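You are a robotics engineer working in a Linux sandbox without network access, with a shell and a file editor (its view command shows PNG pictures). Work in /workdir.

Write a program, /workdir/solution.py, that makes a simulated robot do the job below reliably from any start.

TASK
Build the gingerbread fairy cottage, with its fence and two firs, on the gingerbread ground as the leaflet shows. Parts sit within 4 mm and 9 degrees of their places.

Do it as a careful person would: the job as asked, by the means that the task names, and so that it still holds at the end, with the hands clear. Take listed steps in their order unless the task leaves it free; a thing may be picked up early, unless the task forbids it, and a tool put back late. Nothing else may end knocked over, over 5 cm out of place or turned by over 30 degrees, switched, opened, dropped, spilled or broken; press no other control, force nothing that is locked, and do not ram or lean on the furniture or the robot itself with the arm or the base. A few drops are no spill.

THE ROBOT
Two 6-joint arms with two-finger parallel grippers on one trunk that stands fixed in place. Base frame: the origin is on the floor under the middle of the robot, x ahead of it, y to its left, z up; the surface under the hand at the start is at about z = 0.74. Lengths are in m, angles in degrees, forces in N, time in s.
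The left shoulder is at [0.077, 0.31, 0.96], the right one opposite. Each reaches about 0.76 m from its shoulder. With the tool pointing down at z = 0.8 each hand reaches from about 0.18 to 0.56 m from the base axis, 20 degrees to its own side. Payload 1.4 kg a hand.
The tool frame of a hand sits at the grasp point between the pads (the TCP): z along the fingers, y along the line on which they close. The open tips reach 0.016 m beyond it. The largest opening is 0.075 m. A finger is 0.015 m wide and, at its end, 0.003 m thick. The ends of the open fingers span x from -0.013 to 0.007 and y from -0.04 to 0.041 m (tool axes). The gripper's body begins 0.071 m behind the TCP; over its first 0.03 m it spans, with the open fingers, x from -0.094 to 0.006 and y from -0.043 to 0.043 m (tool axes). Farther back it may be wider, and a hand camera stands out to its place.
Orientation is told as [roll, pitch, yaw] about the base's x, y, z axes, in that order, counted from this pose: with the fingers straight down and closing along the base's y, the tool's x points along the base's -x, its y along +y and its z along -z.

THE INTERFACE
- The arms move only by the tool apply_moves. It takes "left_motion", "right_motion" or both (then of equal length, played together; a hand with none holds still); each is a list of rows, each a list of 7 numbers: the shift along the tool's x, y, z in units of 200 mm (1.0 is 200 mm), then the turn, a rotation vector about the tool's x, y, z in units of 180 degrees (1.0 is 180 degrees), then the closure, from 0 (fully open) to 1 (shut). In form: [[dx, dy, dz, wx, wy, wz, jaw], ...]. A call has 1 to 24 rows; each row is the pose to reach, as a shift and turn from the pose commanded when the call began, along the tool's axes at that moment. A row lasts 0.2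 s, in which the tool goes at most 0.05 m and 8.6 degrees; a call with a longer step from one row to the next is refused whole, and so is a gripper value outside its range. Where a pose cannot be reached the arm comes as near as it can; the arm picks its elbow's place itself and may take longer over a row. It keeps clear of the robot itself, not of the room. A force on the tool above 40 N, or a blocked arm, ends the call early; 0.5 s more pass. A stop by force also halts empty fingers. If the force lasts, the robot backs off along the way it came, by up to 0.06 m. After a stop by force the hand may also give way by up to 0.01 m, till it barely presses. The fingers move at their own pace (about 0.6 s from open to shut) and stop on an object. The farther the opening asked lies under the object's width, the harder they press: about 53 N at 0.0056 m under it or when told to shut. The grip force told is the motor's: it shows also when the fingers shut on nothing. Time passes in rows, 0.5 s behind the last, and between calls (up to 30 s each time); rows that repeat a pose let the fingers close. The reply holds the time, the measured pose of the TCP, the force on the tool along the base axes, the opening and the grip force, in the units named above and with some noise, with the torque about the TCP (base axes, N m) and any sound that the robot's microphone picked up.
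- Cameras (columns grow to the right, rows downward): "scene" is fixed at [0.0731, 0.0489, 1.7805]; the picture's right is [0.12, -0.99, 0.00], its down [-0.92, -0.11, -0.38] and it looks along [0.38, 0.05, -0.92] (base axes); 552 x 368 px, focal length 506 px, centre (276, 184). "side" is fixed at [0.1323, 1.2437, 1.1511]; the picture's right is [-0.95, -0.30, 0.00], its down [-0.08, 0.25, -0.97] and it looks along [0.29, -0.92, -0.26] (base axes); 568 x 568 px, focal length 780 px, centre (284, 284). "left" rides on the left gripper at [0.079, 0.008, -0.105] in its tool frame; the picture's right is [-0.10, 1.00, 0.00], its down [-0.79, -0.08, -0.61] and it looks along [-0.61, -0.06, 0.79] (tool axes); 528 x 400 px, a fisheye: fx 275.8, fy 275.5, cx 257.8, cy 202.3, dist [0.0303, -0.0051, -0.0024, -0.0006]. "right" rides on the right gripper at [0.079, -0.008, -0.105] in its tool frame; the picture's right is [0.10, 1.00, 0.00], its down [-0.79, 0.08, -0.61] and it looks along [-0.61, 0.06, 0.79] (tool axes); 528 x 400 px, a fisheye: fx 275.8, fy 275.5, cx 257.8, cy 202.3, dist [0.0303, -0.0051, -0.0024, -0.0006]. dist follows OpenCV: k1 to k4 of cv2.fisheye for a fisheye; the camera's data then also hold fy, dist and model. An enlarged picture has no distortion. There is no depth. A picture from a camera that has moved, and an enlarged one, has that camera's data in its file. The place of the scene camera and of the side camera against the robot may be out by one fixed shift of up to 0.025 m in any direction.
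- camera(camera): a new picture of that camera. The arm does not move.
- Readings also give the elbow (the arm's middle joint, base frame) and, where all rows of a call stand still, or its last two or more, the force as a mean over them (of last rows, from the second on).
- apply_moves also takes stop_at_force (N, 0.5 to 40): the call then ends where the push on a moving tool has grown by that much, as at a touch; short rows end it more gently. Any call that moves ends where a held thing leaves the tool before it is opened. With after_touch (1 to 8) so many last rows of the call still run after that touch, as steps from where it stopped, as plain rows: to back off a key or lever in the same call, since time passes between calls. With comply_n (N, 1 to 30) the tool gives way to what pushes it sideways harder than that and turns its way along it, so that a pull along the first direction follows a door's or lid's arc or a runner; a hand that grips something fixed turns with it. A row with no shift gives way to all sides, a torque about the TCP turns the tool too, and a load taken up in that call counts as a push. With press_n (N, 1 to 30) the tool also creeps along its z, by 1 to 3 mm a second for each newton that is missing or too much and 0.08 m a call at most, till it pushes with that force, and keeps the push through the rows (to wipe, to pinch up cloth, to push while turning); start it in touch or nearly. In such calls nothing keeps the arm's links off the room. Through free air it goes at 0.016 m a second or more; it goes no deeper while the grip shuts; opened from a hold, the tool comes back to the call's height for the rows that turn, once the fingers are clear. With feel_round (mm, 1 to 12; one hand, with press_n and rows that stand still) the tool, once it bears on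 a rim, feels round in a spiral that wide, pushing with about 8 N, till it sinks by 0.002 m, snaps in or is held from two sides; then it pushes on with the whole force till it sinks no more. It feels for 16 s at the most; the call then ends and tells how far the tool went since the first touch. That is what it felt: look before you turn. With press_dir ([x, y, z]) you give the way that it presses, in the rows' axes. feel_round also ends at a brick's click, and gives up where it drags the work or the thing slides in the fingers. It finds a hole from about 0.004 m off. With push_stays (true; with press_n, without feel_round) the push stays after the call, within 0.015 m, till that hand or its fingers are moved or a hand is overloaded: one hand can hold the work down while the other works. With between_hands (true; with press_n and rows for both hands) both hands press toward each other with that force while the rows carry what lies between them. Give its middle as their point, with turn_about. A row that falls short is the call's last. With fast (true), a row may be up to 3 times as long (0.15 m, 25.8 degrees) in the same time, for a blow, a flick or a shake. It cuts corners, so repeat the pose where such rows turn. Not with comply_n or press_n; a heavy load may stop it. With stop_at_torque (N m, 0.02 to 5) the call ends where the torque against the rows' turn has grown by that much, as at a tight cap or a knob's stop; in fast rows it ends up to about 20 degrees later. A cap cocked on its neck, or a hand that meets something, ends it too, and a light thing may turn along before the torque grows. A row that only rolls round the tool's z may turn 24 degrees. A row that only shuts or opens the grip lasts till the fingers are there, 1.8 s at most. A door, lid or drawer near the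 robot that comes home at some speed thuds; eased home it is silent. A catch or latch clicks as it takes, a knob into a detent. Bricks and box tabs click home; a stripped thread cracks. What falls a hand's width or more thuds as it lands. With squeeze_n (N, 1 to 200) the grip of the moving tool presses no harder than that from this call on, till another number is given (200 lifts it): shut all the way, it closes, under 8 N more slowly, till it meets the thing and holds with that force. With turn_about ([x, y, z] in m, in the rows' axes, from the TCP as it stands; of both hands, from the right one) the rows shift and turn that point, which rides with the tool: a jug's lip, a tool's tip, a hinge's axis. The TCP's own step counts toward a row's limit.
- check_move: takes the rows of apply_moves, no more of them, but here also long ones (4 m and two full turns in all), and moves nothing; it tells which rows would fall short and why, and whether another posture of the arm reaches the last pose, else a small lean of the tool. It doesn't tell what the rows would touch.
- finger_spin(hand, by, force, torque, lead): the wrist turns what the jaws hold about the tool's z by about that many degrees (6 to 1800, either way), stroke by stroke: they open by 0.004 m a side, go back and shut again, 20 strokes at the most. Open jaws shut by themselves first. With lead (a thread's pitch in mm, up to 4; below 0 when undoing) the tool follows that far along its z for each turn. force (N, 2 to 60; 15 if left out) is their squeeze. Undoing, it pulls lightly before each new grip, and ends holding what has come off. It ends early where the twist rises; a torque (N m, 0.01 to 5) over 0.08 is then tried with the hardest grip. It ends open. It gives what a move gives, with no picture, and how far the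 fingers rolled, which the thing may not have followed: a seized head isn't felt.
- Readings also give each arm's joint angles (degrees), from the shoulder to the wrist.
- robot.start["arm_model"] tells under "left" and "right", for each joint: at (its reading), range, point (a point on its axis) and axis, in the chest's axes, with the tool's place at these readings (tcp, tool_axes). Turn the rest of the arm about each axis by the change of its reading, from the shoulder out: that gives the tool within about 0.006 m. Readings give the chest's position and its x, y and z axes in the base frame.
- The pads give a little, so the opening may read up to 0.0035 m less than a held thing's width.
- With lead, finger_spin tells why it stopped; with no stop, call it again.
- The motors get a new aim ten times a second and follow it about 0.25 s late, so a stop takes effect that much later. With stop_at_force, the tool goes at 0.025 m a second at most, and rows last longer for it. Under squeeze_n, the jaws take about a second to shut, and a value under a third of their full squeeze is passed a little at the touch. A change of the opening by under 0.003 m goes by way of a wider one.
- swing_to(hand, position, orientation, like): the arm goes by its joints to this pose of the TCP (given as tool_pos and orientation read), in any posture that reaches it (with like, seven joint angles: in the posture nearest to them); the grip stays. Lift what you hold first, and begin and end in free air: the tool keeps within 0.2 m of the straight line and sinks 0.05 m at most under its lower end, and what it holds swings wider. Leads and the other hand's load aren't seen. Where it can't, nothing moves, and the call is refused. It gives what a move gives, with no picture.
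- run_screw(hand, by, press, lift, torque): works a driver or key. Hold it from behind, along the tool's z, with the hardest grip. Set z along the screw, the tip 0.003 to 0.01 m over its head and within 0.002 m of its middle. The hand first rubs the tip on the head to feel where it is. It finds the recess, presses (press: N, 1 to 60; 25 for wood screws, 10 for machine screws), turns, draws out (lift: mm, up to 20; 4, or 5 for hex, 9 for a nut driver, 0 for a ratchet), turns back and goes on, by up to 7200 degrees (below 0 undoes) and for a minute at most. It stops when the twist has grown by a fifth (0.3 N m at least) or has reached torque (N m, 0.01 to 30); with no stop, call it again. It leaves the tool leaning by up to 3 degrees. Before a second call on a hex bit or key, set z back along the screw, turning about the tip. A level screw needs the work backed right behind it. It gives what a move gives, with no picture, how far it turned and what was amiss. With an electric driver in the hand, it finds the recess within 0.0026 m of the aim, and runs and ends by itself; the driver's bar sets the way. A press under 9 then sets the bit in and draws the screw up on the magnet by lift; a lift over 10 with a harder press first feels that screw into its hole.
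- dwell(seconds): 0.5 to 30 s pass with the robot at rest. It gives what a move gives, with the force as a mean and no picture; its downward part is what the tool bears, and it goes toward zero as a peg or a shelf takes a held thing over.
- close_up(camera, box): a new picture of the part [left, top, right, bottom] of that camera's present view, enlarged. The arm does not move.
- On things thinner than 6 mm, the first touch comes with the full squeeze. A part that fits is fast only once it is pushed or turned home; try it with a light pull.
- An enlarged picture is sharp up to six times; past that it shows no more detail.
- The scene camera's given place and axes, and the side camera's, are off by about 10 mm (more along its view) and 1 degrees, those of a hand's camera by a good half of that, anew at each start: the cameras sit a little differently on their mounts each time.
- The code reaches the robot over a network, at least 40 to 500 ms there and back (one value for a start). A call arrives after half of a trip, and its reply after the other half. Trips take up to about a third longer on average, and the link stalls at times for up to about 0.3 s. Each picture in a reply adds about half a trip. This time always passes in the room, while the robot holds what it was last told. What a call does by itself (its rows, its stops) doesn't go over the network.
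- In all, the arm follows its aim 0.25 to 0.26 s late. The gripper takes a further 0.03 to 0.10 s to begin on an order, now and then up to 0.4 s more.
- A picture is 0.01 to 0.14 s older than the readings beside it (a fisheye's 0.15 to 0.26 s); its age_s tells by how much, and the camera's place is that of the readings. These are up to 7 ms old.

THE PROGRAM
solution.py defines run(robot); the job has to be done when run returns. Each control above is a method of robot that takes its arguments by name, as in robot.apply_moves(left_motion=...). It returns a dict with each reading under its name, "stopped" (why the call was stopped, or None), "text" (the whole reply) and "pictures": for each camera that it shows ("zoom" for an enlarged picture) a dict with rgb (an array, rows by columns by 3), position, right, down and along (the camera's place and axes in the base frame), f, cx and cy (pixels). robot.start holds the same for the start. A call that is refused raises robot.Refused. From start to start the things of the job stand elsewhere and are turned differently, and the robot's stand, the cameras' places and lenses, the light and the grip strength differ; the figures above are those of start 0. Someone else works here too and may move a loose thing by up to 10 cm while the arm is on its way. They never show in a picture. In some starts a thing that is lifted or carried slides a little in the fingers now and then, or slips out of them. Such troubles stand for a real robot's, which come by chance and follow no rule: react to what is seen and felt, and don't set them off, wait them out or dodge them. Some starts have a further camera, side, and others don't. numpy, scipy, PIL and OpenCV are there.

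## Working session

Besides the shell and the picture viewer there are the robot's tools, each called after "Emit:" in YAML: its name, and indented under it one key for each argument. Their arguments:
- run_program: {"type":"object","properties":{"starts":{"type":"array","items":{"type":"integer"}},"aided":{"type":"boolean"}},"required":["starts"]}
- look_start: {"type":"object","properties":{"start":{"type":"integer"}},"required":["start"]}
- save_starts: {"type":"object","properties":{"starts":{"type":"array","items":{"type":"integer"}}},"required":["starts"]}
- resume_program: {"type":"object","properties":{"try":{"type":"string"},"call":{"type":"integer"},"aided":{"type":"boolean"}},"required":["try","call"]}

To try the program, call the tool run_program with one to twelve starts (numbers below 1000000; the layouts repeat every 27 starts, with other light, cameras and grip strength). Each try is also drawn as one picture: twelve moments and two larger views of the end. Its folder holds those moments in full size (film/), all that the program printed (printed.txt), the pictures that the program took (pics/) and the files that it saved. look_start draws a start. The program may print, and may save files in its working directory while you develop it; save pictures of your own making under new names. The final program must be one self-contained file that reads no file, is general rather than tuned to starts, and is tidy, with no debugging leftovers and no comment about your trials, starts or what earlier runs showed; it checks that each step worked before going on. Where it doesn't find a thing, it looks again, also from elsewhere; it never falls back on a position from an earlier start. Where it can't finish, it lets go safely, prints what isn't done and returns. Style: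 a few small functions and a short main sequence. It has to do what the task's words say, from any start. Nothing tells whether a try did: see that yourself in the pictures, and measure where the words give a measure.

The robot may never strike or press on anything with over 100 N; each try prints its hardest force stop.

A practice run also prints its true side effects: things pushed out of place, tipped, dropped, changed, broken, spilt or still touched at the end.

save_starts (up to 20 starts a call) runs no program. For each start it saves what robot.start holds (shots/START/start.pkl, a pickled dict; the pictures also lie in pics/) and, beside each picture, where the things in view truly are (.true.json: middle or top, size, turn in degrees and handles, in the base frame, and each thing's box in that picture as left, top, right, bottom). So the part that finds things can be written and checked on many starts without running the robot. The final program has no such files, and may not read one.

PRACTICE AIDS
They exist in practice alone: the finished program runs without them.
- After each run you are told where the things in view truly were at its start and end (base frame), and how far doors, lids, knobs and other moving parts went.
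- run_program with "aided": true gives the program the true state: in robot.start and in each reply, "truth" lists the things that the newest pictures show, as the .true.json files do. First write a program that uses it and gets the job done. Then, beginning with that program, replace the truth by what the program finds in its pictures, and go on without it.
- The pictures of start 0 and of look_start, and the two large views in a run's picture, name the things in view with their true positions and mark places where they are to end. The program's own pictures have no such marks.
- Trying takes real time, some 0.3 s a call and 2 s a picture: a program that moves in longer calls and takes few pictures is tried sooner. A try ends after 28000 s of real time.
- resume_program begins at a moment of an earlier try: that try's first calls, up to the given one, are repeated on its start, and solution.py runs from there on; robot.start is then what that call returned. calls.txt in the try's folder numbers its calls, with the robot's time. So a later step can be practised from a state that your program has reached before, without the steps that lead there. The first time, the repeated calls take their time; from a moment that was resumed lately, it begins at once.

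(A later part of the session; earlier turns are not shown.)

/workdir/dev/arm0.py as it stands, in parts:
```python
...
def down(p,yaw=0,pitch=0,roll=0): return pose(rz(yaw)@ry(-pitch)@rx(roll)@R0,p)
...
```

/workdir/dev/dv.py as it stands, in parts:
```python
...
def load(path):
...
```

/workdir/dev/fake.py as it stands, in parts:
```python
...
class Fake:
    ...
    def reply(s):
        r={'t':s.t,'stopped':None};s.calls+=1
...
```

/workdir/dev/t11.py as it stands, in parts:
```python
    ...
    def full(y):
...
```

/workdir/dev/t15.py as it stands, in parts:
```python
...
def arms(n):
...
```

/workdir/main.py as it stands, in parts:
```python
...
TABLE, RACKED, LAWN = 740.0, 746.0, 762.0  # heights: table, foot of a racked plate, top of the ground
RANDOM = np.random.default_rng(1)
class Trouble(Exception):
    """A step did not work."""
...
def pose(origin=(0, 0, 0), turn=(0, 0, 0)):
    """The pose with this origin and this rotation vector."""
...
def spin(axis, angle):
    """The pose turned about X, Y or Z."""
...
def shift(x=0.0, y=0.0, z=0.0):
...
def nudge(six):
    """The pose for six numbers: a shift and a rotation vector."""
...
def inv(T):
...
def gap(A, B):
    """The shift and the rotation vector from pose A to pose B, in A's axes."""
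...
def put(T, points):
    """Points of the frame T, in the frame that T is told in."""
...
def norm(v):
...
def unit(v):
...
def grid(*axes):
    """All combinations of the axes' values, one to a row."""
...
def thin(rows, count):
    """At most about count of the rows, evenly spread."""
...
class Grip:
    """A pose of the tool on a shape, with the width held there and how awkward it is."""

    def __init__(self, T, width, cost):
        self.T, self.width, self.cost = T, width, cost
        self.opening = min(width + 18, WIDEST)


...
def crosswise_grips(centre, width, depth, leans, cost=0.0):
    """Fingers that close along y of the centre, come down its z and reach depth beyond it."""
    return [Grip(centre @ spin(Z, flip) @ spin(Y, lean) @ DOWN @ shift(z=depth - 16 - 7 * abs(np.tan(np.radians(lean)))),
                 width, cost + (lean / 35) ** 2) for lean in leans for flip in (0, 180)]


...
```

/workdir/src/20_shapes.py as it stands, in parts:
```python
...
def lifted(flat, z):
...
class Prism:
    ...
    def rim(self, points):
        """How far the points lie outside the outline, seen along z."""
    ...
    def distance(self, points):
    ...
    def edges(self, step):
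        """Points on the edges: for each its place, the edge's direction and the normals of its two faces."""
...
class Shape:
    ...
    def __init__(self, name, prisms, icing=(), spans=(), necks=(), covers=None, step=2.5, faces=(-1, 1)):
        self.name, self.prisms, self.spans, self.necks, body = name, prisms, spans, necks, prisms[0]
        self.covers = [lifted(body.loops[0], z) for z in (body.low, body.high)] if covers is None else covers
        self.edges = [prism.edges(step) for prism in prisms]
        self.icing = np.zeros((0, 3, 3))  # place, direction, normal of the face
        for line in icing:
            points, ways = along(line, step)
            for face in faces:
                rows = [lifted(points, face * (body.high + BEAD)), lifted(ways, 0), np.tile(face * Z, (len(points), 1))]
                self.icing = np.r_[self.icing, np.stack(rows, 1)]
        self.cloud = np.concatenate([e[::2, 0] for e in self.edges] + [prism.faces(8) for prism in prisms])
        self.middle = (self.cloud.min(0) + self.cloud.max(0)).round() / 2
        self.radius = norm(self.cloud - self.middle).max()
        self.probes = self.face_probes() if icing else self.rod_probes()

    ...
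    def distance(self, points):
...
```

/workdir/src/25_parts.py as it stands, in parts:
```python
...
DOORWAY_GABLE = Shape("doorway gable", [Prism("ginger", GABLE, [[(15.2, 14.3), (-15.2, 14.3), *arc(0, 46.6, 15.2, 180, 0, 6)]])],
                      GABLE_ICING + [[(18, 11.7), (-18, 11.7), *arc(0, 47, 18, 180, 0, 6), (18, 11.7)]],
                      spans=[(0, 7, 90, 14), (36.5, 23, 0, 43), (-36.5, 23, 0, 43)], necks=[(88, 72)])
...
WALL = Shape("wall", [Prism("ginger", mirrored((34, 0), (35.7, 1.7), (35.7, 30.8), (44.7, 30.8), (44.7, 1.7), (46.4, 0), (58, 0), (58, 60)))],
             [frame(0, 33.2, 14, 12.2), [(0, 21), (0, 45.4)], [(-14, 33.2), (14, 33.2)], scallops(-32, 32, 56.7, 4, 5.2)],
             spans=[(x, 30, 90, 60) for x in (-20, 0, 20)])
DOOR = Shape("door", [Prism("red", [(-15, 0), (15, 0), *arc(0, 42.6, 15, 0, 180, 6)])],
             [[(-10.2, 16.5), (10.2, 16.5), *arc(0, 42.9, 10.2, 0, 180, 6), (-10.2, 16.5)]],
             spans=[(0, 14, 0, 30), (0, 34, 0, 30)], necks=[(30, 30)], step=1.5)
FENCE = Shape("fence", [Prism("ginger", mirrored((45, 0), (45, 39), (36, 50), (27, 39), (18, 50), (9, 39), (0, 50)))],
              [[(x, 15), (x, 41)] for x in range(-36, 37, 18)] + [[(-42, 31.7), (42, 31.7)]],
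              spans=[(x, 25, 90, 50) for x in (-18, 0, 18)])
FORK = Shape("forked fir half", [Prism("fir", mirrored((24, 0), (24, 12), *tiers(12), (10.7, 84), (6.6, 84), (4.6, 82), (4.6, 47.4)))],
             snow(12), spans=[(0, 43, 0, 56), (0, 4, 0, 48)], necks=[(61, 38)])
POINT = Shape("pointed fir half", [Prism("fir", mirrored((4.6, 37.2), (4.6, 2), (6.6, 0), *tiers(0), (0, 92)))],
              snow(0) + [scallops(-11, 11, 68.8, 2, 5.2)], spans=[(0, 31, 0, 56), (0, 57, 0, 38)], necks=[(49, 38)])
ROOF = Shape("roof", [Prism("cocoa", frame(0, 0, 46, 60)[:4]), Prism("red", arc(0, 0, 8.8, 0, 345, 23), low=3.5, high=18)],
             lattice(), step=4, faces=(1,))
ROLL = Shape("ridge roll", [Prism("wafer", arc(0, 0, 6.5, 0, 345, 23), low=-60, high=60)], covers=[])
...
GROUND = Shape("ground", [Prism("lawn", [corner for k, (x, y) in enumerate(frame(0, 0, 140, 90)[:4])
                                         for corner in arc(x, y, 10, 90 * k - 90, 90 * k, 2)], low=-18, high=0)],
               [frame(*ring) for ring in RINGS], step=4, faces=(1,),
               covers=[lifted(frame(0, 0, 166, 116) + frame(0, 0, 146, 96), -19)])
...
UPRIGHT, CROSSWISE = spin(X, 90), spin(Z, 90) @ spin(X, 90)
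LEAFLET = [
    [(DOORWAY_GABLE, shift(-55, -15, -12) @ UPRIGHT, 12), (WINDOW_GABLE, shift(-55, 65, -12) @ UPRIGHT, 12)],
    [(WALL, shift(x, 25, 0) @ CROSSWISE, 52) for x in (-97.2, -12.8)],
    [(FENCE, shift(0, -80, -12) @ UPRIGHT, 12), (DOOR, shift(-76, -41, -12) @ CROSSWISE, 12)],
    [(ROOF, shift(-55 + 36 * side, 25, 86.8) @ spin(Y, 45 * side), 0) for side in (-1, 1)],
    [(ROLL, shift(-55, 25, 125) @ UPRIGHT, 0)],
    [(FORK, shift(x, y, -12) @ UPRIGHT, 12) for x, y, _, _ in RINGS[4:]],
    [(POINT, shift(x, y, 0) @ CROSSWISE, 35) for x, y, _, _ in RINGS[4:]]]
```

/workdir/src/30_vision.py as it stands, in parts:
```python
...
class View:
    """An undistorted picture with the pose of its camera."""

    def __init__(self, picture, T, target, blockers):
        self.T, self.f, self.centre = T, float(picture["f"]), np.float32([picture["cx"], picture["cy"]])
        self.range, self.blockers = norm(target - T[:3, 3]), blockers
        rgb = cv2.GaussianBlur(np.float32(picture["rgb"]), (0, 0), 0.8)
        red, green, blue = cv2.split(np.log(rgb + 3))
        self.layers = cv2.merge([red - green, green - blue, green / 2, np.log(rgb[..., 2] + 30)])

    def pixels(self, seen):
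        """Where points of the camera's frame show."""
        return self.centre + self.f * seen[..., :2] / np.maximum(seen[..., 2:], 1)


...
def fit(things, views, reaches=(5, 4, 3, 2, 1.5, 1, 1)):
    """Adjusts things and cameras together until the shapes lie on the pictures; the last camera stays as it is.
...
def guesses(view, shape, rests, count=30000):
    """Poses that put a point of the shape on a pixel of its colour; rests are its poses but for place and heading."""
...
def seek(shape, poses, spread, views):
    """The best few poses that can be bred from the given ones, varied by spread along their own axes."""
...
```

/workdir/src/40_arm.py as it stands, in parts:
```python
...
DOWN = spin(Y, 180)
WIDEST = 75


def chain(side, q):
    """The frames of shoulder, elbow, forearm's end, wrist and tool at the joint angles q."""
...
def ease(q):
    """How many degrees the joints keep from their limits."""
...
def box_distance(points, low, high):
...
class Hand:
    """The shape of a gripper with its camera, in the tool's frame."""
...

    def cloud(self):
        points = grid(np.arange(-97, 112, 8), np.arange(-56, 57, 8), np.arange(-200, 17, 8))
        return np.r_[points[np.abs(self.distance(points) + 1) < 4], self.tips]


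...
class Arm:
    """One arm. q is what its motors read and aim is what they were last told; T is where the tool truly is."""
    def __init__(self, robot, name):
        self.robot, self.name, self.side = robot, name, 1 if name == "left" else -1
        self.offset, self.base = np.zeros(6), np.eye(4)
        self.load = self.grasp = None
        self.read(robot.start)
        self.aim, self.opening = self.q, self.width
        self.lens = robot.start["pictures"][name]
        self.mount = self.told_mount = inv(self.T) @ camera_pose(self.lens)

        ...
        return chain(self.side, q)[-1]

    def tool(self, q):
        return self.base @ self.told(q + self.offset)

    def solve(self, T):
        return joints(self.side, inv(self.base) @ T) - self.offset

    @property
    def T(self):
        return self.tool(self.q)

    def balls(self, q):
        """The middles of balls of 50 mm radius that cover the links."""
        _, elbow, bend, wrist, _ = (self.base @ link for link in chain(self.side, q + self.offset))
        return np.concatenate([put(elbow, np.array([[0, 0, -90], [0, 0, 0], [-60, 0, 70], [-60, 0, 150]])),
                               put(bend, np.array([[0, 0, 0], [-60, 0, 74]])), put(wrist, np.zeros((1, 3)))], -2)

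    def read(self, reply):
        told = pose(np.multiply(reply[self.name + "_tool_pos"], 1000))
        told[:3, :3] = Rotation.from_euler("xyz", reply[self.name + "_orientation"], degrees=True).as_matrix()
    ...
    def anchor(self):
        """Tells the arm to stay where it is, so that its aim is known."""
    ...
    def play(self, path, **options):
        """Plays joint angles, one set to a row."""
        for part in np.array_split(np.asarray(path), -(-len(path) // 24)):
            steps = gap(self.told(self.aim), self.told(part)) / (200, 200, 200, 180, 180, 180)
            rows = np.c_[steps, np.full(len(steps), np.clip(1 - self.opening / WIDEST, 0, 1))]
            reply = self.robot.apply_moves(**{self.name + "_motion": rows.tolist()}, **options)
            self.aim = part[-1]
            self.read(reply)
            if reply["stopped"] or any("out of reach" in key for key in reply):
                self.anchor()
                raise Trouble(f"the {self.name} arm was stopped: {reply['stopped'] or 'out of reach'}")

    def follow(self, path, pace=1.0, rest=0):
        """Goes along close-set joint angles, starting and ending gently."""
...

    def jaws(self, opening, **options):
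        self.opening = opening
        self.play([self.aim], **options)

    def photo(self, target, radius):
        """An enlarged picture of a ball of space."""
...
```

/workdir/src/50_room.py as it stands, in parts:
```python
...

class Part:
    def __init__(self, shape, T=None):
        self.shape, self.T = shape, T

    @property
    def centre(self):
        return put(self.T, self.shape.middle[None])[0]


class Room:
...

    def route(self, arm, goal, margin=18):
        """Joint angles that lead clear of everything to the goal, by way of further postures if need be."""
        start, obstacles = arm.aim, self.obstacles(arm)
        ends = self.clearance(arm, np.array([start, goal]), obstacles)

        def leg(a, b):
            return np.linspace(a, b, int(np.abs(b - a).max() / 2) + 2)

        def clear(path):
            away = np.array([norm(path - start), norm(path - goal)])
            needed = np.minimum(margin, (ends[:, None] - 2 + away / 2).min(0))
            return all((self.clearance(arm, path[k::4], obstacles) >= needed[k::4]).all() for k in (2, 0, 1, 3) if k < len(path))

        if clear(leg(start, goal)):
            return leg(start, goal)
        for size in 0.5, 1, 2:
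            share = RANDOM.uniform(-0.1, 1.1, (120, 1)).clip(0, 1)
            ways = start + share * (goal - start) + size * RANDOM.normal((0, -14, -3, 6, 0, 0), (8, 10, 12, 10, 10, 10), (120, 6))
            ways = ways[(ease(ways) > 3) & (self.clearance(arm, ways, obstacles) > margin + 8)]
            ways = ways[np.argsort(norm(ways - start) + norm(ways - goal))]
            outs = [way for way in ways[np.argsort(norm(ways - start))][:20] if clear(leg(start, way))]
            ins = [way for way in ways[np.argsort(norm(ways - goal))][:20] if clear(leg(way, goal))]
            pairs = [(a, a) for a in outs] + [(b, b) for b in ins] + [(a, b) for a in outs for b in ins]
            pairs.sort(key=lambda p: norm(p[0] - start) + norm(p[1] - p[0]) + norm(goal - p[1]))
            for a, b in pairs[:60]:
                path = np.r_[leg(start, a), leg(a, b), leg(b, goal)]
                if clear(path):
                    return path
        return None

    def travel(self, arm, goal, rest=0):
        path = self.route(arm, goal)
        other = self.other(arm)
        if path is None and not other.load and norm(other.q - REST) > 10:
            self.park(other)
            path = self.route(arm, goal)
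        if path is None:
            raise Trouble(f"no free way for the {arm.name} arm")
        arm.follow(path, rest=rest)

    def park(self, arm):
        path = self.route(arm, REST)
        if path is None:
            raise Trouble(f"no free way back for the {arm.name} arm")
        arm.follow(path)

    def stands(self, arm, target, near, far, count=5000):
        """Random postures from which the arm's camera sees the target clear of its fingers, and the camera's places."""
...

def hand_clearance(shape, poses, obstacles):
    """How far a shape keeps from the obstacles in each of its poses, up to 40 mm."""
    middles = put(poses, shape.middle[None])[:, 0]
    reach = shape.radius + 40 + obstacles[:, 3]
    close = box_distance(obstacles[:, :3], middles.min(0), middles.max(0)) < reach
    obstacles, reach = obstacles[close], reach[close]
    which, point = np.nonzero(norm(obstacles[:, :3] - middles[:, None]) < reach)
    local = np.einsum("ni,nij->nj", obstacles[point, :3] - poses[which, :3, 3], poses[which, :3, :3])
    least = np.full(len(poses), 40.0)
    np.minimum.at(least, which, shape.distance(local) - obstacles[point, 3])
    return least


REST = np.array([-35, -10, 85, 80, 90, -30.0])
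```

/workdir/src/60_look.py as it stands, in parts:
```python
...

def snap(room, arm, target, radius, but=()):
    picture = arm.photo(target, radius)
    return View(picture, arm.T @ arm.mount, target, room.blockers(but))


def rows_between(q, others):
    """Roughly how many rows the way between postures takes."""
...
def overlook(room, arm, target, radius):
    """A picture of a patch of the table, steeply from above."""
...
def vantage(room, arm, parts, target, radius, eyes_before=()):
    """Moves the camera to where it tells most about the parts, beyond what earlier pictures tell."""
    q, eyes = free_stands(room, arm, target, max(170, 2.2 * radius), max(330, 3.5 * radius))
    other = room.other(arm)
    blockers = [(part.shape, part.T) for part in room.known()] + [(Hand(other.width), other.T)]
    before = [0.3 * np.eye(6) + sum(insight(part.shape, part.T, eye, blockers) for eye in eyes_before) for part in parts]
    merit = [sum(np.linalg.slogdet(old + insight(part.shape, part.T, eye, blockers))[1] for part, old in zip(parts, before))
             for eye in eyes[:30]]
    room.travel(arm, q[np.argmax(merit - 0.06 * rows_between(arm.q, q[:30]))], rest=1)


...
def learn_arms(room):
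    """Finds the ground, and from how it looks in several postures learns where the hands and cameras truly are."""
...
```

```bash
cd /workdir && python3 - <<'E'
s=open('src/25_parts.py').read()
s=s.replace('[(WALL, shift(x, 25, 0) @ CROSSWISE, 52) for x in (-97.2, -12.8)]','[(WALL, shift(x, 25, 0) @ CROSSWISE, 80) for x in (-96.2, -13.8)]')
s=s.replace('spin(Y, 45 * side), 0)','spin(Y, 45 * side), 10)').replace('125) @ UPRIGHT, 0)','125) @ UPRIGHT, 10)').replace('@ CROSSWISE, 35)','@ CROSSWISE, 72)')
open('src/25_parts.py','w').write(s)

s=open('src/40_arm.py').read()
s=s.replace('''WIDEST = 75
''','''WIDEST = 75
STICK = np.array([0.6, 1, 1.2, 1, 0.9, 0.9])  # how far each joint's aim has to move before the joint follows
LAG = np.array([0.08, 0.3, 0.1, 0.1, 0.2, 0.12])  # how far a slowly moving joint trails its aim
''')
s=s.replace('''    def cloud(self):
        points = grid(np.arange(-97, 112, 8), np.arange(-56, 57, 8), np.arange(-200, 17, 8))
        return np.r_[points[np.abs(self.distance(points) + 1) < 4], self.tips]
''','''    @functools.cached_property
    def cloud(self):
        points = grid(np.arange(-97, 112, 8), np.arange(-56, 57, 8), np.arange(-200, 17, 8))
        fingers = grid((-6, 6), (-self.opening / 2 - 2, self.opening / 2 + 2), np.arange(16, -40, -5))
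        return np.r_[points[np.abs(self.distance(points) + 3) < 4], self.tips, fingers]


@functools.cache
def hand(opening):
    return Hand(opening)
''')
s=s.replace('''        self.load = self.grasp = None
''','''        self.load = self.grasp = None
        self.bound = np.zeros((0, 4, 4))  # poses of the tool that it is about to take
''')
s=s.replace('''    def balls(self, q):''','''    @property
    def hand(self):
        return hand(round(max(self.opening, self.width)))

    def balls(self, q):''')
s=s.replace('''            if reply["stopped"] or any("out of reach" in key for key in reply):
                self.anchor()
                raise Trouble(f"the {self.name} arm was stopped: {reply['stopped'] or 'out of reach'}")
''','''            halted = reply["stopped"] or next((key for key in reply if "out of reach" in key), None)
            if halted:
                self.anchor()
            if self.load and self.width < 2:
                lost, self.load = self.load, None
                raise Trouble(f"the {lost.shape.name} slipped out of the {self.name} hand")
            if halted:
                raise Trouble(f"the {self.name} arm was stopped: {halted}")
''')
s=s.replace('''    def jaws(self, opening, **options):''','''    def slide(self, T, pace=0.6, rest=0):
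        """Takes the tool straight to the pose."""
        start = self.tool(self.aim)
        path = self.solve(start @ nudge(np.linspace(0, gap(start, T), 12)[1:]))
        if ease(path).min() < 0:
            raise Trouble(f"the {self.name} arm is at the end of its reach")
        self.follow(path, pace, rest)

    def stroke(self, start, end, beyond, trim):
        """Goes slowly from start to end and some mm beyond, so that every joint arrives with its friction taken up.

        trim is added to the joints' aim. Gives how far beyond the end the tool got, and the joints' miss apart from that.
        """
        way = unit(end[:3, 3] - start[:3, 3])
        first, last, far = self.solve(np.array([start, end, pose(way * beyond) @ end]))
        sense = np.where(last - first > -0.02, 1, -1)
        first -= sense * np.maximum(0, STICK - 0.6 * np.abs(last - first))
        self.play(np.r_[[first], np.linspace(first, last, 8), np.linspace(last, far, 4)[1:]] + sense * LAG + trim)
        passed = way @ (self.T - end)[:3, 3]
        return passed, self.solve(pose(way * passed) @ end) - self.q

    def jaws(self, opening, **options):''')
open('src/40_arm.py','w').write(s)

s=open('src/50_room.py').read()
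a=s.index('class Part:');b=s.index('    def route(')
s=s[:a]+'''REST = np.array([-35, -10, 85, 80, 90, -30.0])


class Part:
    """A thing with its pose T, which is None while it is not found, and its place on the ground once it is built in."""

    def __init__(self, shape):
        self.shape, self.T, self.place = shape, None, None

    @property
    def centre(self):
        return put(self.T, self.shape.middle[None])[0]


def keeps_off(shape, poses, obstacles):
    """How far a shape keeps from the obstacles in each of its poses, up to 40 mm."""
    middles = put(poses, shape.middle[None])[:, 0]
    reach = shape.radius + 40 + obstacles[:, 3]
    close = box_distance(obstacles[:, :3], middles.min(0), middles.max(0)) < reach
    obstacles, reach = obstacles[close], reach[close]
    which, point = np.nonzero(norm(obstacles[:, :3] - middles[:, None]) < reach)
    local = np.einsum("ni,nij->nj", obstacles[point, :3] - poses[which, :3, 3], poses[which, :3, :3])
    least = np.full(len(poses), 40.0)
    np.minimum.at(least, which, shape.distance(local) - obstacles[point, 3])
    return least


class Room:
    """The two arms and what is known to stand about."""

    def __init__(self, robot):
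        self.arms = Arm(robot, "left"), Arm(robot, "right")
        self.ground, self.parts = Part(GROUND), [Part(shape) for step in LEAFLET for shape, _, _ in step]
        self.leaflet = np.zeros((0, 3))
        self.floor = 900.0  # nothing unknown stands higher than this

    def other(self, arm):
        return self.arms[arm is self.arms[0]]

    def holder(self, part):
        return next((arm for arm in self.arms if arm.load is part), None)

    def known(self, but=()):
        return [part for part in self.parts if part.T is not None and part not in but]

    def blockers(self, but=()):
        return [(part.shape, part.T) for part in (self.ground, *self.parts) if part.T is not None and part not in but]

    def found(self, part, T):
        """Notes a part's pose. What is built moves with the ground."""
        if part is self.ground and part.T is not None:
            for built in self.known():
                built.T = built.T if built.place is None else T @ inv(part.T) @ built.T
        if part.shape is ROLL and not self.holder(part):
            T = T @ spin(Z, np.degrees(np.arctan2(-T[2, 0], T[2, 1])))
        part.T = T
        if self.holder(part):
            self.holder(part).grasp = inv(T) @ self.holder(part).T

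    def things(self, but=()):
        """Points on the things to keep off, each with a radius."""
        return lifted(np.concatenate([self.leaflet] + [put(part.T, part.shape.cloud) for part in self.known(but)]), 0)

    def limbs(self, arm):
        """The same for an arm, as it stands and where it is bound."""
        poses = np.r_[[arm.T], arm.bound]
        return np.r_[lifted(put(poses, arm.hand.cloud).reshape(-1, 3), 0), lifted(arm.balls(arm.solve(poses)).reshape(-1, 3), 50)]

    def obstacles(self, arm):
        return np.r_[self.things(but=[arm.load]), self.limbs(self.other(arm))]

    def clearance(self, arm, q, obstacles, at_work=None):
        """How far the arm and its load keep from the obstacles, the table and the trunk, at each of the joint angles.

        Given a hand at_work, it is told for that hand without a load, and the fingertips may go low.
        """
        T, balls, gripper = arm.tool(q), arm.balls(q), at_work or arm.hand
        least, outer = keeps_off(gripper, T, obstacles), [gripper.corners] + ([] if at_work else [gripper.tips])
        if arm.load and not at_work:
            outer.append(put(inv(arm.grasp), thin(arm.load.shape.cloud, 80)))
            least = np.minimum(least, keeps_off(arm.load.shape, T @ inv(arm.grasp), obstacles))
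        x, y, z = np.moveaxis(put(T, np.concatenate(outer)), -1, 0)
        trunk = np.minimum(np.maximum(x - 150, z - 920), np.hypot(x - 70, np.abs(y) - 300) - 60)
        least = np.minimum(least, np.minimum(z - self.floor, np.minimum(trunk, x - 70)).min(-1))
        least = np.minimum(least, balls[..., 2].min(-1) - 45 - self.floor)
        high = obstacles[obstacles[:, 2] > 830]
        high = np.r_[high[high[:, 3] > 0], thin(high, 150)]
        return np.minimum(least, (norm(balls[:, :, None] - high[:, :3]) - high[:, 3]).min((1, 2), initial=999) - 50)

'''+s[b:]
a=s.index('def hand_clearance');s=s[:a]
s=s.replace('''    def park(self, arm):
        path = self.route(arm, REST)
        if path is None:
            raise Trouble(f"no free way back for the {arm.name} arm")
        arm.follow(path)
''','''    def park(self, arm):
        if norm(arm.aim - REST) > 1:
            path = self.route(arm, REST)
            if path is None:
                raise Trouble(f"no free way back for the {arm.name} arm")
            arm.follow(path)
''').replace('if path is None and not other.load and norm(other.q - REST) > 10:','if path is None and not other.load:')
open('src/50_room.py','w').write(s)

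s=open('src/60_look.py').read()
s=s.replace('''def snap(room, arm, target, radius, but=()):
    picture = arm.photo(target, radius)
    return View(picture, arm.T @ arm.mount, target, room.blockers(but))
''','''def snap(room, arm, target, radius):
    picture = arm.photo(target, radius)
    return View(picture, arm.T @ arm.mount, target, [(hand(round(each.width)), each.T) for each in room.arms])
''')
s=s.replace('''    other = room.other(arm)
    blockers = [(part.shape, part.T) for part in room.known()] + [(Hand(other.width), other.T)]
''','''    other = room.other(arm)
    blockers = room.blockers(but=parts) + [(part.shape, part.T) for part in parts] + [(other.hand, other.T)]
''')
open('src/60_look.py','w').write(s)

s=open('src/30_vision.py').read()
s=s.replace('''    """An undistorted picture with the pose of its camera."""

    def __init__(self, picture, T, target, blockers):''','''    """An undistorted picture with the pose of its camera, and the hands and other things that may hide something."""

    def __init__(self, picture, T, target, hands):''').replace('''        self.range, self.blockers = norm(target - T[:3, 3]), blockers
''','''        self.range, self.hands, self.blockers = norm(target - T[:3, 3]), hands, hands
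''')
open('src/30_vision.py','w').write(s)
E
cat > src/65_find.py <<'E'
# ---------------------------------------------------------------- finding and measuring the parts

PATCHES = [(560, 400), (330, 500), (330, 250), (540, -230), (330, -130), (560, -30), (560, 170), (330, -380), (560, -450)]


def masked(room, views, but=()):
    for view in views:
        view.blockers = view.hands + room.blockers(but)
    return views


def rests(shape):
    """The ways in which a loose thing rests: lying on the table, a board or the lawn, or standing in a rack."""
    if shape is GROUND:
        return np.array([shift(z=LAWN)])
    if shape is ROLL:
        return np.array([shift(z=z + 6.5) @ UPRIGHT for z in (TABLE, TABLE + 8, LAWN)])
    lying = [shift(z=z + 3.5) for z in (TABLE, TABLE + 8, LAWN)]
    return np.array(lying + [shift(z=RACKED) @ UPRIGHT] * (0 if shape is ROOF else 4))


def best_pose(shape, poses, views):
    """The best pose bred from the given ones, with its rating and its agreement."""
    if not len(poses):
        return None, 0, 0
    poses, ratings = seek(shape, poses, np.full(6, 3.0), views)
    (T,), agreement = fit([(shape, poses[0], [4] * 6)], views, reaches=(4, 3, 2, 1.5, 1))
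    return T, ratings[0], agreement.mean()


def identify(room, wanted, lead, views):
    """Finds which of the wanted parts the views show at the lead's place, and notes it."""
    rivals = {part.shape: part for part in wanted if part.T is None and part.shape.colour == lead.shape.colour}
    results = []
    for shape, part in rivals.items():
        poses = guesses(views[-1], shape, rests(shape))
        poses = np.r_[poses[norm(put(poses, shape.middle[None])[:, 0] - lead.centre) < 50], [lead.T] * 20]
        T, rating, agreement = best_pose(shape, poses, views)
        results.append((rating * agreement * (agreement > 0.4), part, T))
    score, part, T = max(results, key=lambda result: result[0])
    clash = part.shape.distance(put(inv(T), room.things()[:, :3])).min(initial=9) < -2
    if score > 0.45 and not clash:
        room.found(part, T)
    return part.T is not None


def search(room, wanted, patches):
    """Looks over the patches of the table, and closer at whatever resembles a wanted part, until all are found."""
    for x, y in patches:
        arm = room.arms[y < 50]
        arm = room.other(arm) if arm.load else arm
        overview, mistaken = overlook(room, arm, np.array([x, y, LAWN]), 200), []
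        for shape in dict.fromkeys(part.shape for part in wanted):
            while any(part.T is None and part.shape is shape for part in wanted) and len(mistaken) < 4:
                overview.blockers = overview.hands + room.blockers() + mistaken
                lead = Part(shape)
                lead.T, rating, agreement = best_pose(shape, guesses(overview, shape, rests(shape)), [overview])
                if rating < 0.8 or agreement < 0.3:
                    break
                vantage(room, arm, [lead], lead.centre, shape.radius + 35, [overview.T[:3, 3]])
                if not identify(room, wanted, lead, masked(room, [overview, snap(room, arm, lead.centre, shape.radius + 35)])):
                    mistaken.append((shape, lead.T))
        if all(part.T is not None for part in wanted):
            return
    raise Trouble("not to be found: " + ", ".join(part.shape.name for part in wanted if part.T is None))


def measure(room, parts, views, enough=0.3):
    """Fits the parts to the views, as the last camera sees them, seeking round about if need be. Tells if all agree."""
    poses, views = [part.T for part in parts], masked(room, views, but=parts)
    for _ in range(2):
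        things = [(part.shape, T, (6, 6, 6, 4, 4, 4)) for part, T in zip(parts, poses)]
        fitted, agreement = fit(things, views)
        if agreement.mean(1).min() > enough:
            for part, T in zip(parts, fitted):
                room.found(part, T)
            return True
        for k in np.nonzero(agreement.mean(1) <= enough)[0]:
            spread = (25, 25, 2, 1, 1, 6) if parts[k] is room.ground else (9, 9, 9, 9, 9, 9)
            middle = pose(parts[k].shape.middle)
            about = parts[k].T @ middle @ nudge(RANDOM.normal(size=(20000, 6)) * spread) @ inv(middle)
            poses[k] = seek(parts[k].shape, about, np.full(6, 3.0), views)[0][0]
    return False


def locate(room, part):
    """Measures a part that no hand holds, and searches for it if it is not where it was. Gives the views that show it."""
    for _ in range(2):
        centre, radius = part.centre, part.shape.radius + 25
        arm = room.arms[int(centre[1] < 30)]
        arm = room.other(arm) if arm.load else arm
        vantage(room, arm, [part], centre, radius)
        views = [snap(room, arm, centre, radius)]
        if measure(room, [part], views, enough=0.4):
            return views
        last, part.T = part.T, None
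        try:
            search(room, [part], sorted([tuple(centre[:2])] + PATCHES, key=lambda patch: norm(patch - centre[:2])))
        finally:
            part.T = last if part.T is None else part.T
    raise Trouble(f"the {part.shape.name} cannot be made out")


def survey(room):
    """Finds all the parts."""
    search(room, room.parts, PATCHES * 2)
    room.floor = LAWN + 10


E
cat > src/70_grips.py <<'E'
# ---------------------------------------------------------------- choosing grips

BACK = 40  # how far a hand stands back before it grips and after it lets go
HOVER = 13  # how far a part waits over the first thing that it will meet


class Grip:
    """A pose of the tool on a shape, with the width held there and how awkward it is."""

    def __init__(self, T, width, cost):
        self.T, self.width, self.cost = T, width, cost
        self.opening = min(round(width) + 15, WIDEST)


def face_grips(shape):
    """Fingers on both faces of a plate, the best few for each direction."""
    body, found = shape.prisms[0], []
    x, y = (grid(np.arange(-72, 73, 4), np.arange(-66, 67, 3)) + shape.middle[:2]).T
    for angle in range(-180, 180, 30) if shape is ROOF else range(-120, 121, 15):
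        poses = pose(np.c_[x, y, 0 * x]) @ spin(Z, angle) @ spin(X, 90) @ shift(z=-8)
        cover = (body.rim(put(poses, grid((-6, -3, 0, 3, 6), (0,), (1, 5, 9, 13)))) < -0.5).mean(1)
        poses, cover = poses[cover > 0.6], cover[cover > 0.6]
        behind_tips = np.arange(0, 120, 2)
        depth = ((body.rim(put(poses, grid((0,), (0,), 16 - behind_tips))) < 0) * behind_tips).max(1)
        aside = np.abs(put(inv(poses), shape.middle[None])[:, 0, 0])
        cost = (1 if shape is ROOF else (angle / 50) ** 2) + aside / 25 + 4 * (1 - cover) + np.abs(depth - 22) / 12
        for flipped in poses, poses @ spin(Z, 180):
            chosen = []
            for k in np.argsort(cost):
                fresh = len(chosen) < 3 and depth[k] < 35 and all(norm((poses[k] - poses[j])[:3, 3]) > 15 for j in chosen)
                if fresh and hand(7).distance(put(inv(flipped[k]), shape.cloud)).min() > -0.1:
                    chosen.append(k)
            found += [Grip(flipped[k], 7, cost[k]) for k in chosen]
    return found


def crosswise_grips(centre, width, depth, leans, cost=0.0):
    """Fingers that close along y of the centre, come down its z and reach depth beyond it."""
    return [Grip(centre @ spin(Z, flip) @ spin(Y, lean) @ DOWN @ shift(z=depth - 16 - 5 * abs(np.tan(np.radians(lean)))),
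                 width, cost + (lean / 35) ** 2) for lean in leans for flip in (0, 180)]


@functools.cache
def grips(shape):
    """All ways to hold a shape."""
    if shape is ROLL:
        return [grip for along in (-40, -20, 0, 20, 40) for round_about in (-15, 0, 15) for grip in crosswise_grips(
            shift(z=along) @ spin(Z, round_about) @ spin(X, -90) @ spin(Z, 90), 13, 4, range(-30, 31, 15),
            abs(along) / 25 + abs(round_about) / 10)]
    found = face_grips(shape)
    if shape is ROOF:
        return found + [grip for heading in range(0, 180, 15) for grip in crosswise_grips(
            shift(z=11) @ spin(Z, heading), 18, 5.5, (-35, -24, -12, 0, 12, 24, 35), abs(np.sin(np.radians(heading))))]
    for x, y, heading, width in shape.spans:
        for face in 0, 180:
            found += crosswise_grips(shift(x, y) @ spin(X, face) @ spin(Z, heading + 90), width, 2.5, range(-30, 31, 15), 4)
    for y, width in shape.necks:
        found += crosswise_grips(shift(y=y) @ spin(X, -90) @ spin(Z, 90), width, 0, range(-45, 46, 9), 3)
    return found


class Hold:
    """An arm with a grip, and what follows: a place to put the part in, or the hold that takes it over."""

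    def __init__(self, arm, grip, cost, then=None):
        self.arm, self.grip, self.cost, self.then = arm, grip, cost, then


def strain(q):
    """How awkward joint angles are; a posture that will not do counts a hundred."""
    slack = np.minimum(ease(q), 80 - np.abs(q[..., 4] - 90))
    return np.where(slack > 3, 8 / np.maximum(slack, 3), 100)


def holds(room, part, T, rise, ways):
    """The holds that can take or leave a part at the pose T, and raise it by rise."""
    tool, found = T @ np.array([grip.T for grip in ways]), []
    obstacles, points = room.things(but=[part]), put(T, part.shape.cloud)
    lowest = points[:, 2].min() + (15 if np.ptp(points[:, 2]) > 45 and part.shape is not ROOF else 0)
    for arm in room.arms:
        q = arm.solve(np.stack([tool, tool @ shift(z=-BACK), shift(z=rise / 2) @ tool, shift(z=rise) @ tool], 1))
        effort = strain(q).max(1)
        for k in np.nonzero(effort < 100)[0]:
            fingers = hand(ways[k].opening)
            if put(tool[k], fingers.tips)[:, 2].min() > lowest - 2:
                space = room.clearance(arm, q[k], obstacles, fingers).min()
                if space > 3:
                    found.append(Hold(arm, ways[k], effort[k] + 10 / space, T))
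    return found


def takeover(grip, goal):
    """What it costs to hand a part over from a grip to the goal's, or None where the hands would touch."""
    between = inv(grip.T) @ goal.grip.T
    space = hand(grip.opening).distance(put(between, hand(goal.grip.opening).cloud)).min()
    return 4 + between[2, 2] + 12 / space if space > 5 else None


def plan(room, part, places, entry, whim):
    """The first of the holds that bring a part to one of the places, or None. whim adds chance to the choice."""
    holder, ways = room.holder(part), grips(part.shape)
    if holder:
        ways = ways + [Grip(holder.grasp, holder.width + 2, 0)]
        starts = {(holder, ways[-1]): 0}
    else:
        starts = {(hold.arm, hold.grip): hold.cost for hold in holds(room, part, part.T, 35, ways)}
    goals = [hold for place in places for hold in holds(room, part, place, entry + HOVER, ways)]
    for _ in range(3):
        for goal in goals:
            goal.cost += goal.grip.cost + whim * RANDOM.random()
        ready = [goal for goal in goals if (goal.arm, goal.grip) in starts]
        if ready:
            return min(ready, key=lambda goal: goal.cost + starts[goal.arm, goal.grip])
        takers, goals = sorted(goals, key=lambda goal: goal.cost), []
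        for arm in room.arms:
            choice = [goal for goal in takers if goal.arm is not arm and goal.grip in grips(part.shape)][:20]
            for grip in ways:
                options = [(cost + goal.cost, k) for k, goal in enumerate(choice) if (cost := takeover(grip, goal))]
                if options:
                    goals.append(Hold(arm, grip, min(options)[0], choice[min(options)[1]]))
    return None


E
cat > src/80_work.py <<'E'
# ---------------------------------------------------------------- handling the parts

def let_go(arm, opening):
    """Opens the fingers and draws them back."""
    arm.load = None
    arm.jaws(opening)
    arm.slide(arm.tool(arm.aim) @ shift(z=-BACK), pace=0.25, rest=1)


def grasp(room, hold, part, views):
    """Brings the hand to the part, looks at it once more and grips it."""
    arm, grip, expected = hold.arm, hold.grip, part.T
    arm.opening = grip.opening
    room.travel(arm, arm.solve(part.T @ grip.T @ shift(z=-BACK)), rest=1)
    if not measure(room, [part], views + [snap(room, arm, part.centre, part.shape.radius + 15)]):
        raise Trouble(f"the {part.shape.name} is no longer where it was")
    goal, trim = part.T @ grip.T, np.zeros(6)
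    if norm(gap(expected @ grip.T, goal) * (1, 1, 1, 1.5, 1.5, 1.5)) > 18:
        raise Trouble(f"the {part.shape.name} has moved")
    try:
        arm.slide(goal @ shift(z=-BACK))
        arm.slide(goal @ shift(z=-12), pace=0.25)
        for _ in range(3):
            passed, miss = arm.stroke(goal @ shift(z=-10), goal, 1.5, trim)
            if passed > -1.5 and norm(gap(goal, arm.T)[:2]) < 2:
                break
            trim += 0.8 * miss
        if passed < -3.5:
            raise Trouble(f"something is in the way of the fingers at the {part.shape.name}")
        held = grip.T @ nudge(gap(goal, arm.T) * (1, 0, 1, 0, 1, 0))
        arm.jaws(0, squeeze_n=15 if part.shape is ROLL else 35)
        if not grip.width * 0.9 - 4 < arm.width < grip.width + 3:
            raise Trouble(f"the fingers missed the {part.shape.name}")
    except Trouble:
        let_go(arm, grip.opening)
        raise
    return held


def pick(room, hold, part, views):
    arm = hold.arm
    room.park(room.other(arm))
    arm.grasp = grasp(room, hold, part, views)
    arm.load, part.place = part, None
    arm.slide(shift(z=35) @ arm.tool(arm.aim), pace=0.25)


def meeting(room, giver, hold):
    """A posture of the giver in which the other arm can take the part over with its hold."""
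    part, taker = giver.load, hold.arm
    turns = Rotation.random(30000, RANDOM.integers(1000)).as_rotvec(degrees=True)
    poses = pose(RANDOM.uniform((260, -120, 880), (500, 160, 1020), (30000, 3)), turns) @ pose(-part.shape.middle)
    ends = [(giver, giver.grasp), (taker, hold.grip.T)]
    q = np.array([[arm.solve(poses @ T @ shift(z=-back)) for back in (0, BACK)] for arm, T in ends])
    cost = strain(q).max(1).sum(0) + rows_between(giver.q, q[0, 0]) / 20 + rows_between(taker.q, q[1, 0]) / 40
    obstacles = room.things(but=[part])
    for k in np.argsort(cost)[:40]:
        between = norm(giver.balls(q[0, 0, k])[:, None] - taker.balls(q[1, 0, k])).min()
        space = min(room.clearance(giver, q[0, :, k], obstacles).min(), room.clearance(taker, q[1, :, k], obstacles).min())
        if cost[k] < 100 and between > 120 and space > 25:
            return q[0, 0, k]
    raise Trouble("the hands find no place to meet")


def hand_over(room, giver, hold):
    part, taker = giver.load, hold.arm
    room.park(taker)
    room.travel(giver, meeting(room, giver, hold), rest=1)
    views = [snap(room, giver, part.centre, part.shape.radius + 15)]
    vantage(room, taker, [part], part.centre, part.shape.radius + 20, [views[0].T[:3, 3]])
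    views.append(snap(room, taker, part.centre, part.shape.radius + 20))
    if not measure(room, [part], views):
        raise Trouble(f"the {part.shape.name} cannot be made out in the hand")
    taker.grasp = grasp(room, hold, part, views)
    taker.load = part
    let_go(giver, min(giver.width + 17, WIDEST))


def watch(room, arm, part, target):
    """Measures a part and the ground with both cameras."""
    views = [snap(room, each, target, part.shape.radius + 45) for each in (room.other(arm), arm)]
    return measure(room, [part, room.ground], views)


def start_in(arm, part, place, entry, trim):
    """Dabs the part lightly at the mouth of its place, a tab with one corner first, until it goes in. Tells if it did."""
    foot = part.shape.prisms[0].loops[0]
    corner = shift(foot[foot[:, 1] == 0, 0].max(initial=0))
    mouth = shift(z=entry) @ place @ (corner @ spin(Z, -2) @ inv(corner) if place[2, 3] < LAWN - 6 else np.eye(4))
    arm.slide(shift(z=10) @ mouth @ arm.grasp)
    for _ in range(4):
        passed, miss = arm.stroke(shift(z=9) @ mouth @ arm.grasp, mouth @ arm.grasp, 5, trim)
        trim += 0.6 * miss
        if passed > 2:
            return True
    return False


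def push_home(arm, part, place, entry, trim):
    """Lowers the part in stages, with a little circling that grows where it sticks. Tells if it got down."""
    height, sway = entry - 5, 1.5
    while sway < 8:
        heights = np.linspace(height, max(height - 14, -4), 9)[1:]
        turn = np.arange(8) * np.pi / 2.5
        circling = np.c_[np.cos(turn), np.sin(turn)] * sway * np.linspace(1.5, 0, 8)[:, None].clip(0, 1)
        arm.play(arm.solve(pose(np.c_[circling, heights]) @ place @ arm.grasp) + trim)
        over = (part.T - place)[2, 3]
        if heights[-1] == -4 and over < 1.5:
            return True
        height, sway = (height, sway + 2) if over > heights[-1] + 5.4 else (heights[-1], sway)
    return False


def insert(room, arm, part, place, entry):
    """Puts the held part into a place, which is told in the ground's frame, while the other hand watches."""
    def hover():
        return shift(z=entry + HOVER) @ room.ground.T @ place @ arm.grasp

    observer, trim, opening = room.other(arm), np.zeros(6), min(arm.width + 17, WIDEST)
    room.park(observer)
    room.travel(arm, arm.solve(hover()))
    target = put(room.ground.T @ place, part.shape.middle[None])[0] + (0, 0, entry / 2)
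    home = room.ground.T @ place @ arm.grasp
    arm.bound = np.array([home, home @ shift(z=-BACK)])
    vantage(room, observer, [part, room.ground], target, part.shape.radius + 45, [(arm.T @ arm.mount)[:3, 3]])
    arm.bound = arm.bound[:0]
    for _ in range(4):
        if not watch(room, arm, part, target):
            raise Trouble(f"the {part.shape.name} cannot be made out over its place")
        try:
            if all(step(arm, part, room.ground.T @ place, entry, trim) for step in (start_in, push_home)):
                let_go(arm, opening)
                return watch(room, arm, part, target)
        finally:
            if arm.load:
                arm.slide(hover(), pace=0.25, rest=2)
    raise Trouble(f"the {part.shape.name} does not go in")


def twins(shape, place):
    """A place, and the same with the part turned about."""
    return [place, place @ spin(Z if shape is ROOF else Y, 180)]


def seated(room, part, place):
    """Whether a part sits well within the limits of its place."""
    middle = pose(part.shape.middle)
    off = np.array([gap(room.ground.T @ twin @ middle, part.T @ middle) for twin in twins(part.shape, place)])
    off[:, 5] *= part.shape is not ROLL
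    return np.any((norm(off[:, :3]) < 3.2) & (norm(off[:, 3:]) < 6))


def build(room, part, place, entry):
    """Brings a part into its place from wherever it is, and tries again where a step does not work."""
    for attempt in range(8):
        try:
            views = [] if room.holder(part) else locate(room, part)
            if not room.holder(part) and seated(room, part, place):
                break
            hold = plan(room, part, room.ground.T @ twins(part.shape, place), entry, whim=min(attempt, 3))
            if hold is None:
                raise Trouble(f"no hand can bring the {part.shape.name} to its place")
            if not room.holder(part):
                pick(room, hold, part, views)
            while isinstance(hold.then, Hold):
                hand_over(room, hold.arm, hold.then)
                hold = hold.then
            twin = min(twins(part.shape, place), key=lambda twin: norm(gap(room.ground.T @ twin, hold.then)))
            if insert(room, hold.arm, part, twin, entry) and seated(room, part, place):
                break
        except Trouble as trouble:
            print(f"{trouble}; trying again")
    else:
        raise Trouble(f"the {part.shape.name} could not be put in")
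    part.place = place


def assemble(room):
    """Follows the leaflet. Of like parts the nearest goes first, to the farthest of their places."""
    for step in LEAFLET:
        if step[0][0] is step[-1][0]:
            step = sorted(step, key=lambda item: -(room.ground.T @ item[1])[0, 3])
        for shape, place, entry in step:
            loose = [part for part in room.parts if part.shape is shape and part.place is None]
            build(room, min(loose, key=lambda part: part.centre[0]), place, entry)


def run(robot):
    room = Room(robot)
    try:
        for arm in room.arms:
            arm.anchor()
            room.park(arm)
        learn_arms(room)
        survey(room)
        assemble(room)
    except Trouble as trouble:
        print(f"Not finished: {trouble}")
    for arm in room.arms:
        room.park(arm)
E
python3 - <<'E'
s=open('/workdir/src/20_shapes.py').read()
s=s.replace("        self.edges = [prism.edges(step)","        self.colour = body.colour\n        self.edges = [prism.edges(step)")
open('/workdir/src/20_shapes.py','w').write(s)
E
./build.sh none; cd dev; python3 - <<'E'
from dv import *
t=time.time();print({s.name:(len(grips(s)),sum(g.width==7 for g in grips(s))) for step in LEAFLET for s,_,_ in step},time.time()-t,len(hand(22).cloud))
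for s in (WALL,FORK,POINT,DOOR,DOORWAY_GABLE,FENCE):
    print(s.name,[(put(g.T,np.array([[0,0,16]]))[0,:2].round().tolist(),round(np.degrees(np.arctan2(g.T[0,2],-g.T[1,2]))),round(g.cost,1)) for g in sorted(grips(s),key=lambda g:g.cost)[:10:2]])
E
```

```text
{'doorway gable': (184, 102), 'window gable': (144, 102), 'wall': (162, 102), 'fence': (162, 102), 'door': (164, 102), 'roof': (240, 72), 'ridge roll': (150, 0), 'forked fir half': (164, 102), 'pointed fir half': (164, 102)} 2.162139892578125 1263
wall [([0.0, 37.0], 0, np.float64(0.0)), ([2.0, 37.0], -15, np.float64(0.1)), ([-2.0, 37.0], 15, np.float64(0.1)), ([8.0, 41.0], -30, np.float64(0.4)), ([-8.0, 41.0], 30, np.float64(0.4))]
forked fir half [([0.0, 25.0], 0, np.float64(0.0)), ([-10.0, 28.0], -15, np.float64(0.3)), ([10.0, 28.0], 15, np.float64(0.3)), ([8.0, 38.0], -30, np.float64(0.7)), ([-8.0, 38.0], 30, np.float64(0.7))]
pointed fir half [([1.0, 56.0], -15, np.float64(0.1)), ([-2.0, 56.0], 15, np.float64(0.1)), ([-0.0, 64.0], 0, np.float64(0.3)), ([-1.0, 51.0], 30, np.float64(0.5)), ([-0.0, 54.0], -30, np.float64(0.5))]
door [([0.0, 36.0], 0, np.float64(0.0)), ([2.0, 33.0], -15, np.float64(0.1)), ([-2.0, 33.0], 15, np.float64(0.1)), ([0.0, 31.0], -30, np.float64(0.4)), ([-0.0, 31.0], 30, np.float64(0.4))]
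doorway gable [([0.0, 108.0], 0, np.float64(0.0)), ([10.0, 93.0], -15, np.float64(0.2)), ([-10.0, 93.0], 15, np.float64(0.2)), ([12.0, 88.0], -30, np.float64(0.4)), ([-12.0, 88.0], 30, np.float64(0.4))]
fence [([-2.0, 23.0], -15, np.float64(0.2)), ([2.0, 23.0], 15, np.float64(0.2)), ([-4.0, 22.0], 0, np.float64(0.2)), ([-4.0, 21.0], -30, np.float64(0.4)), ([4.0, 21.0], 30, np.float64(0.4))]
```

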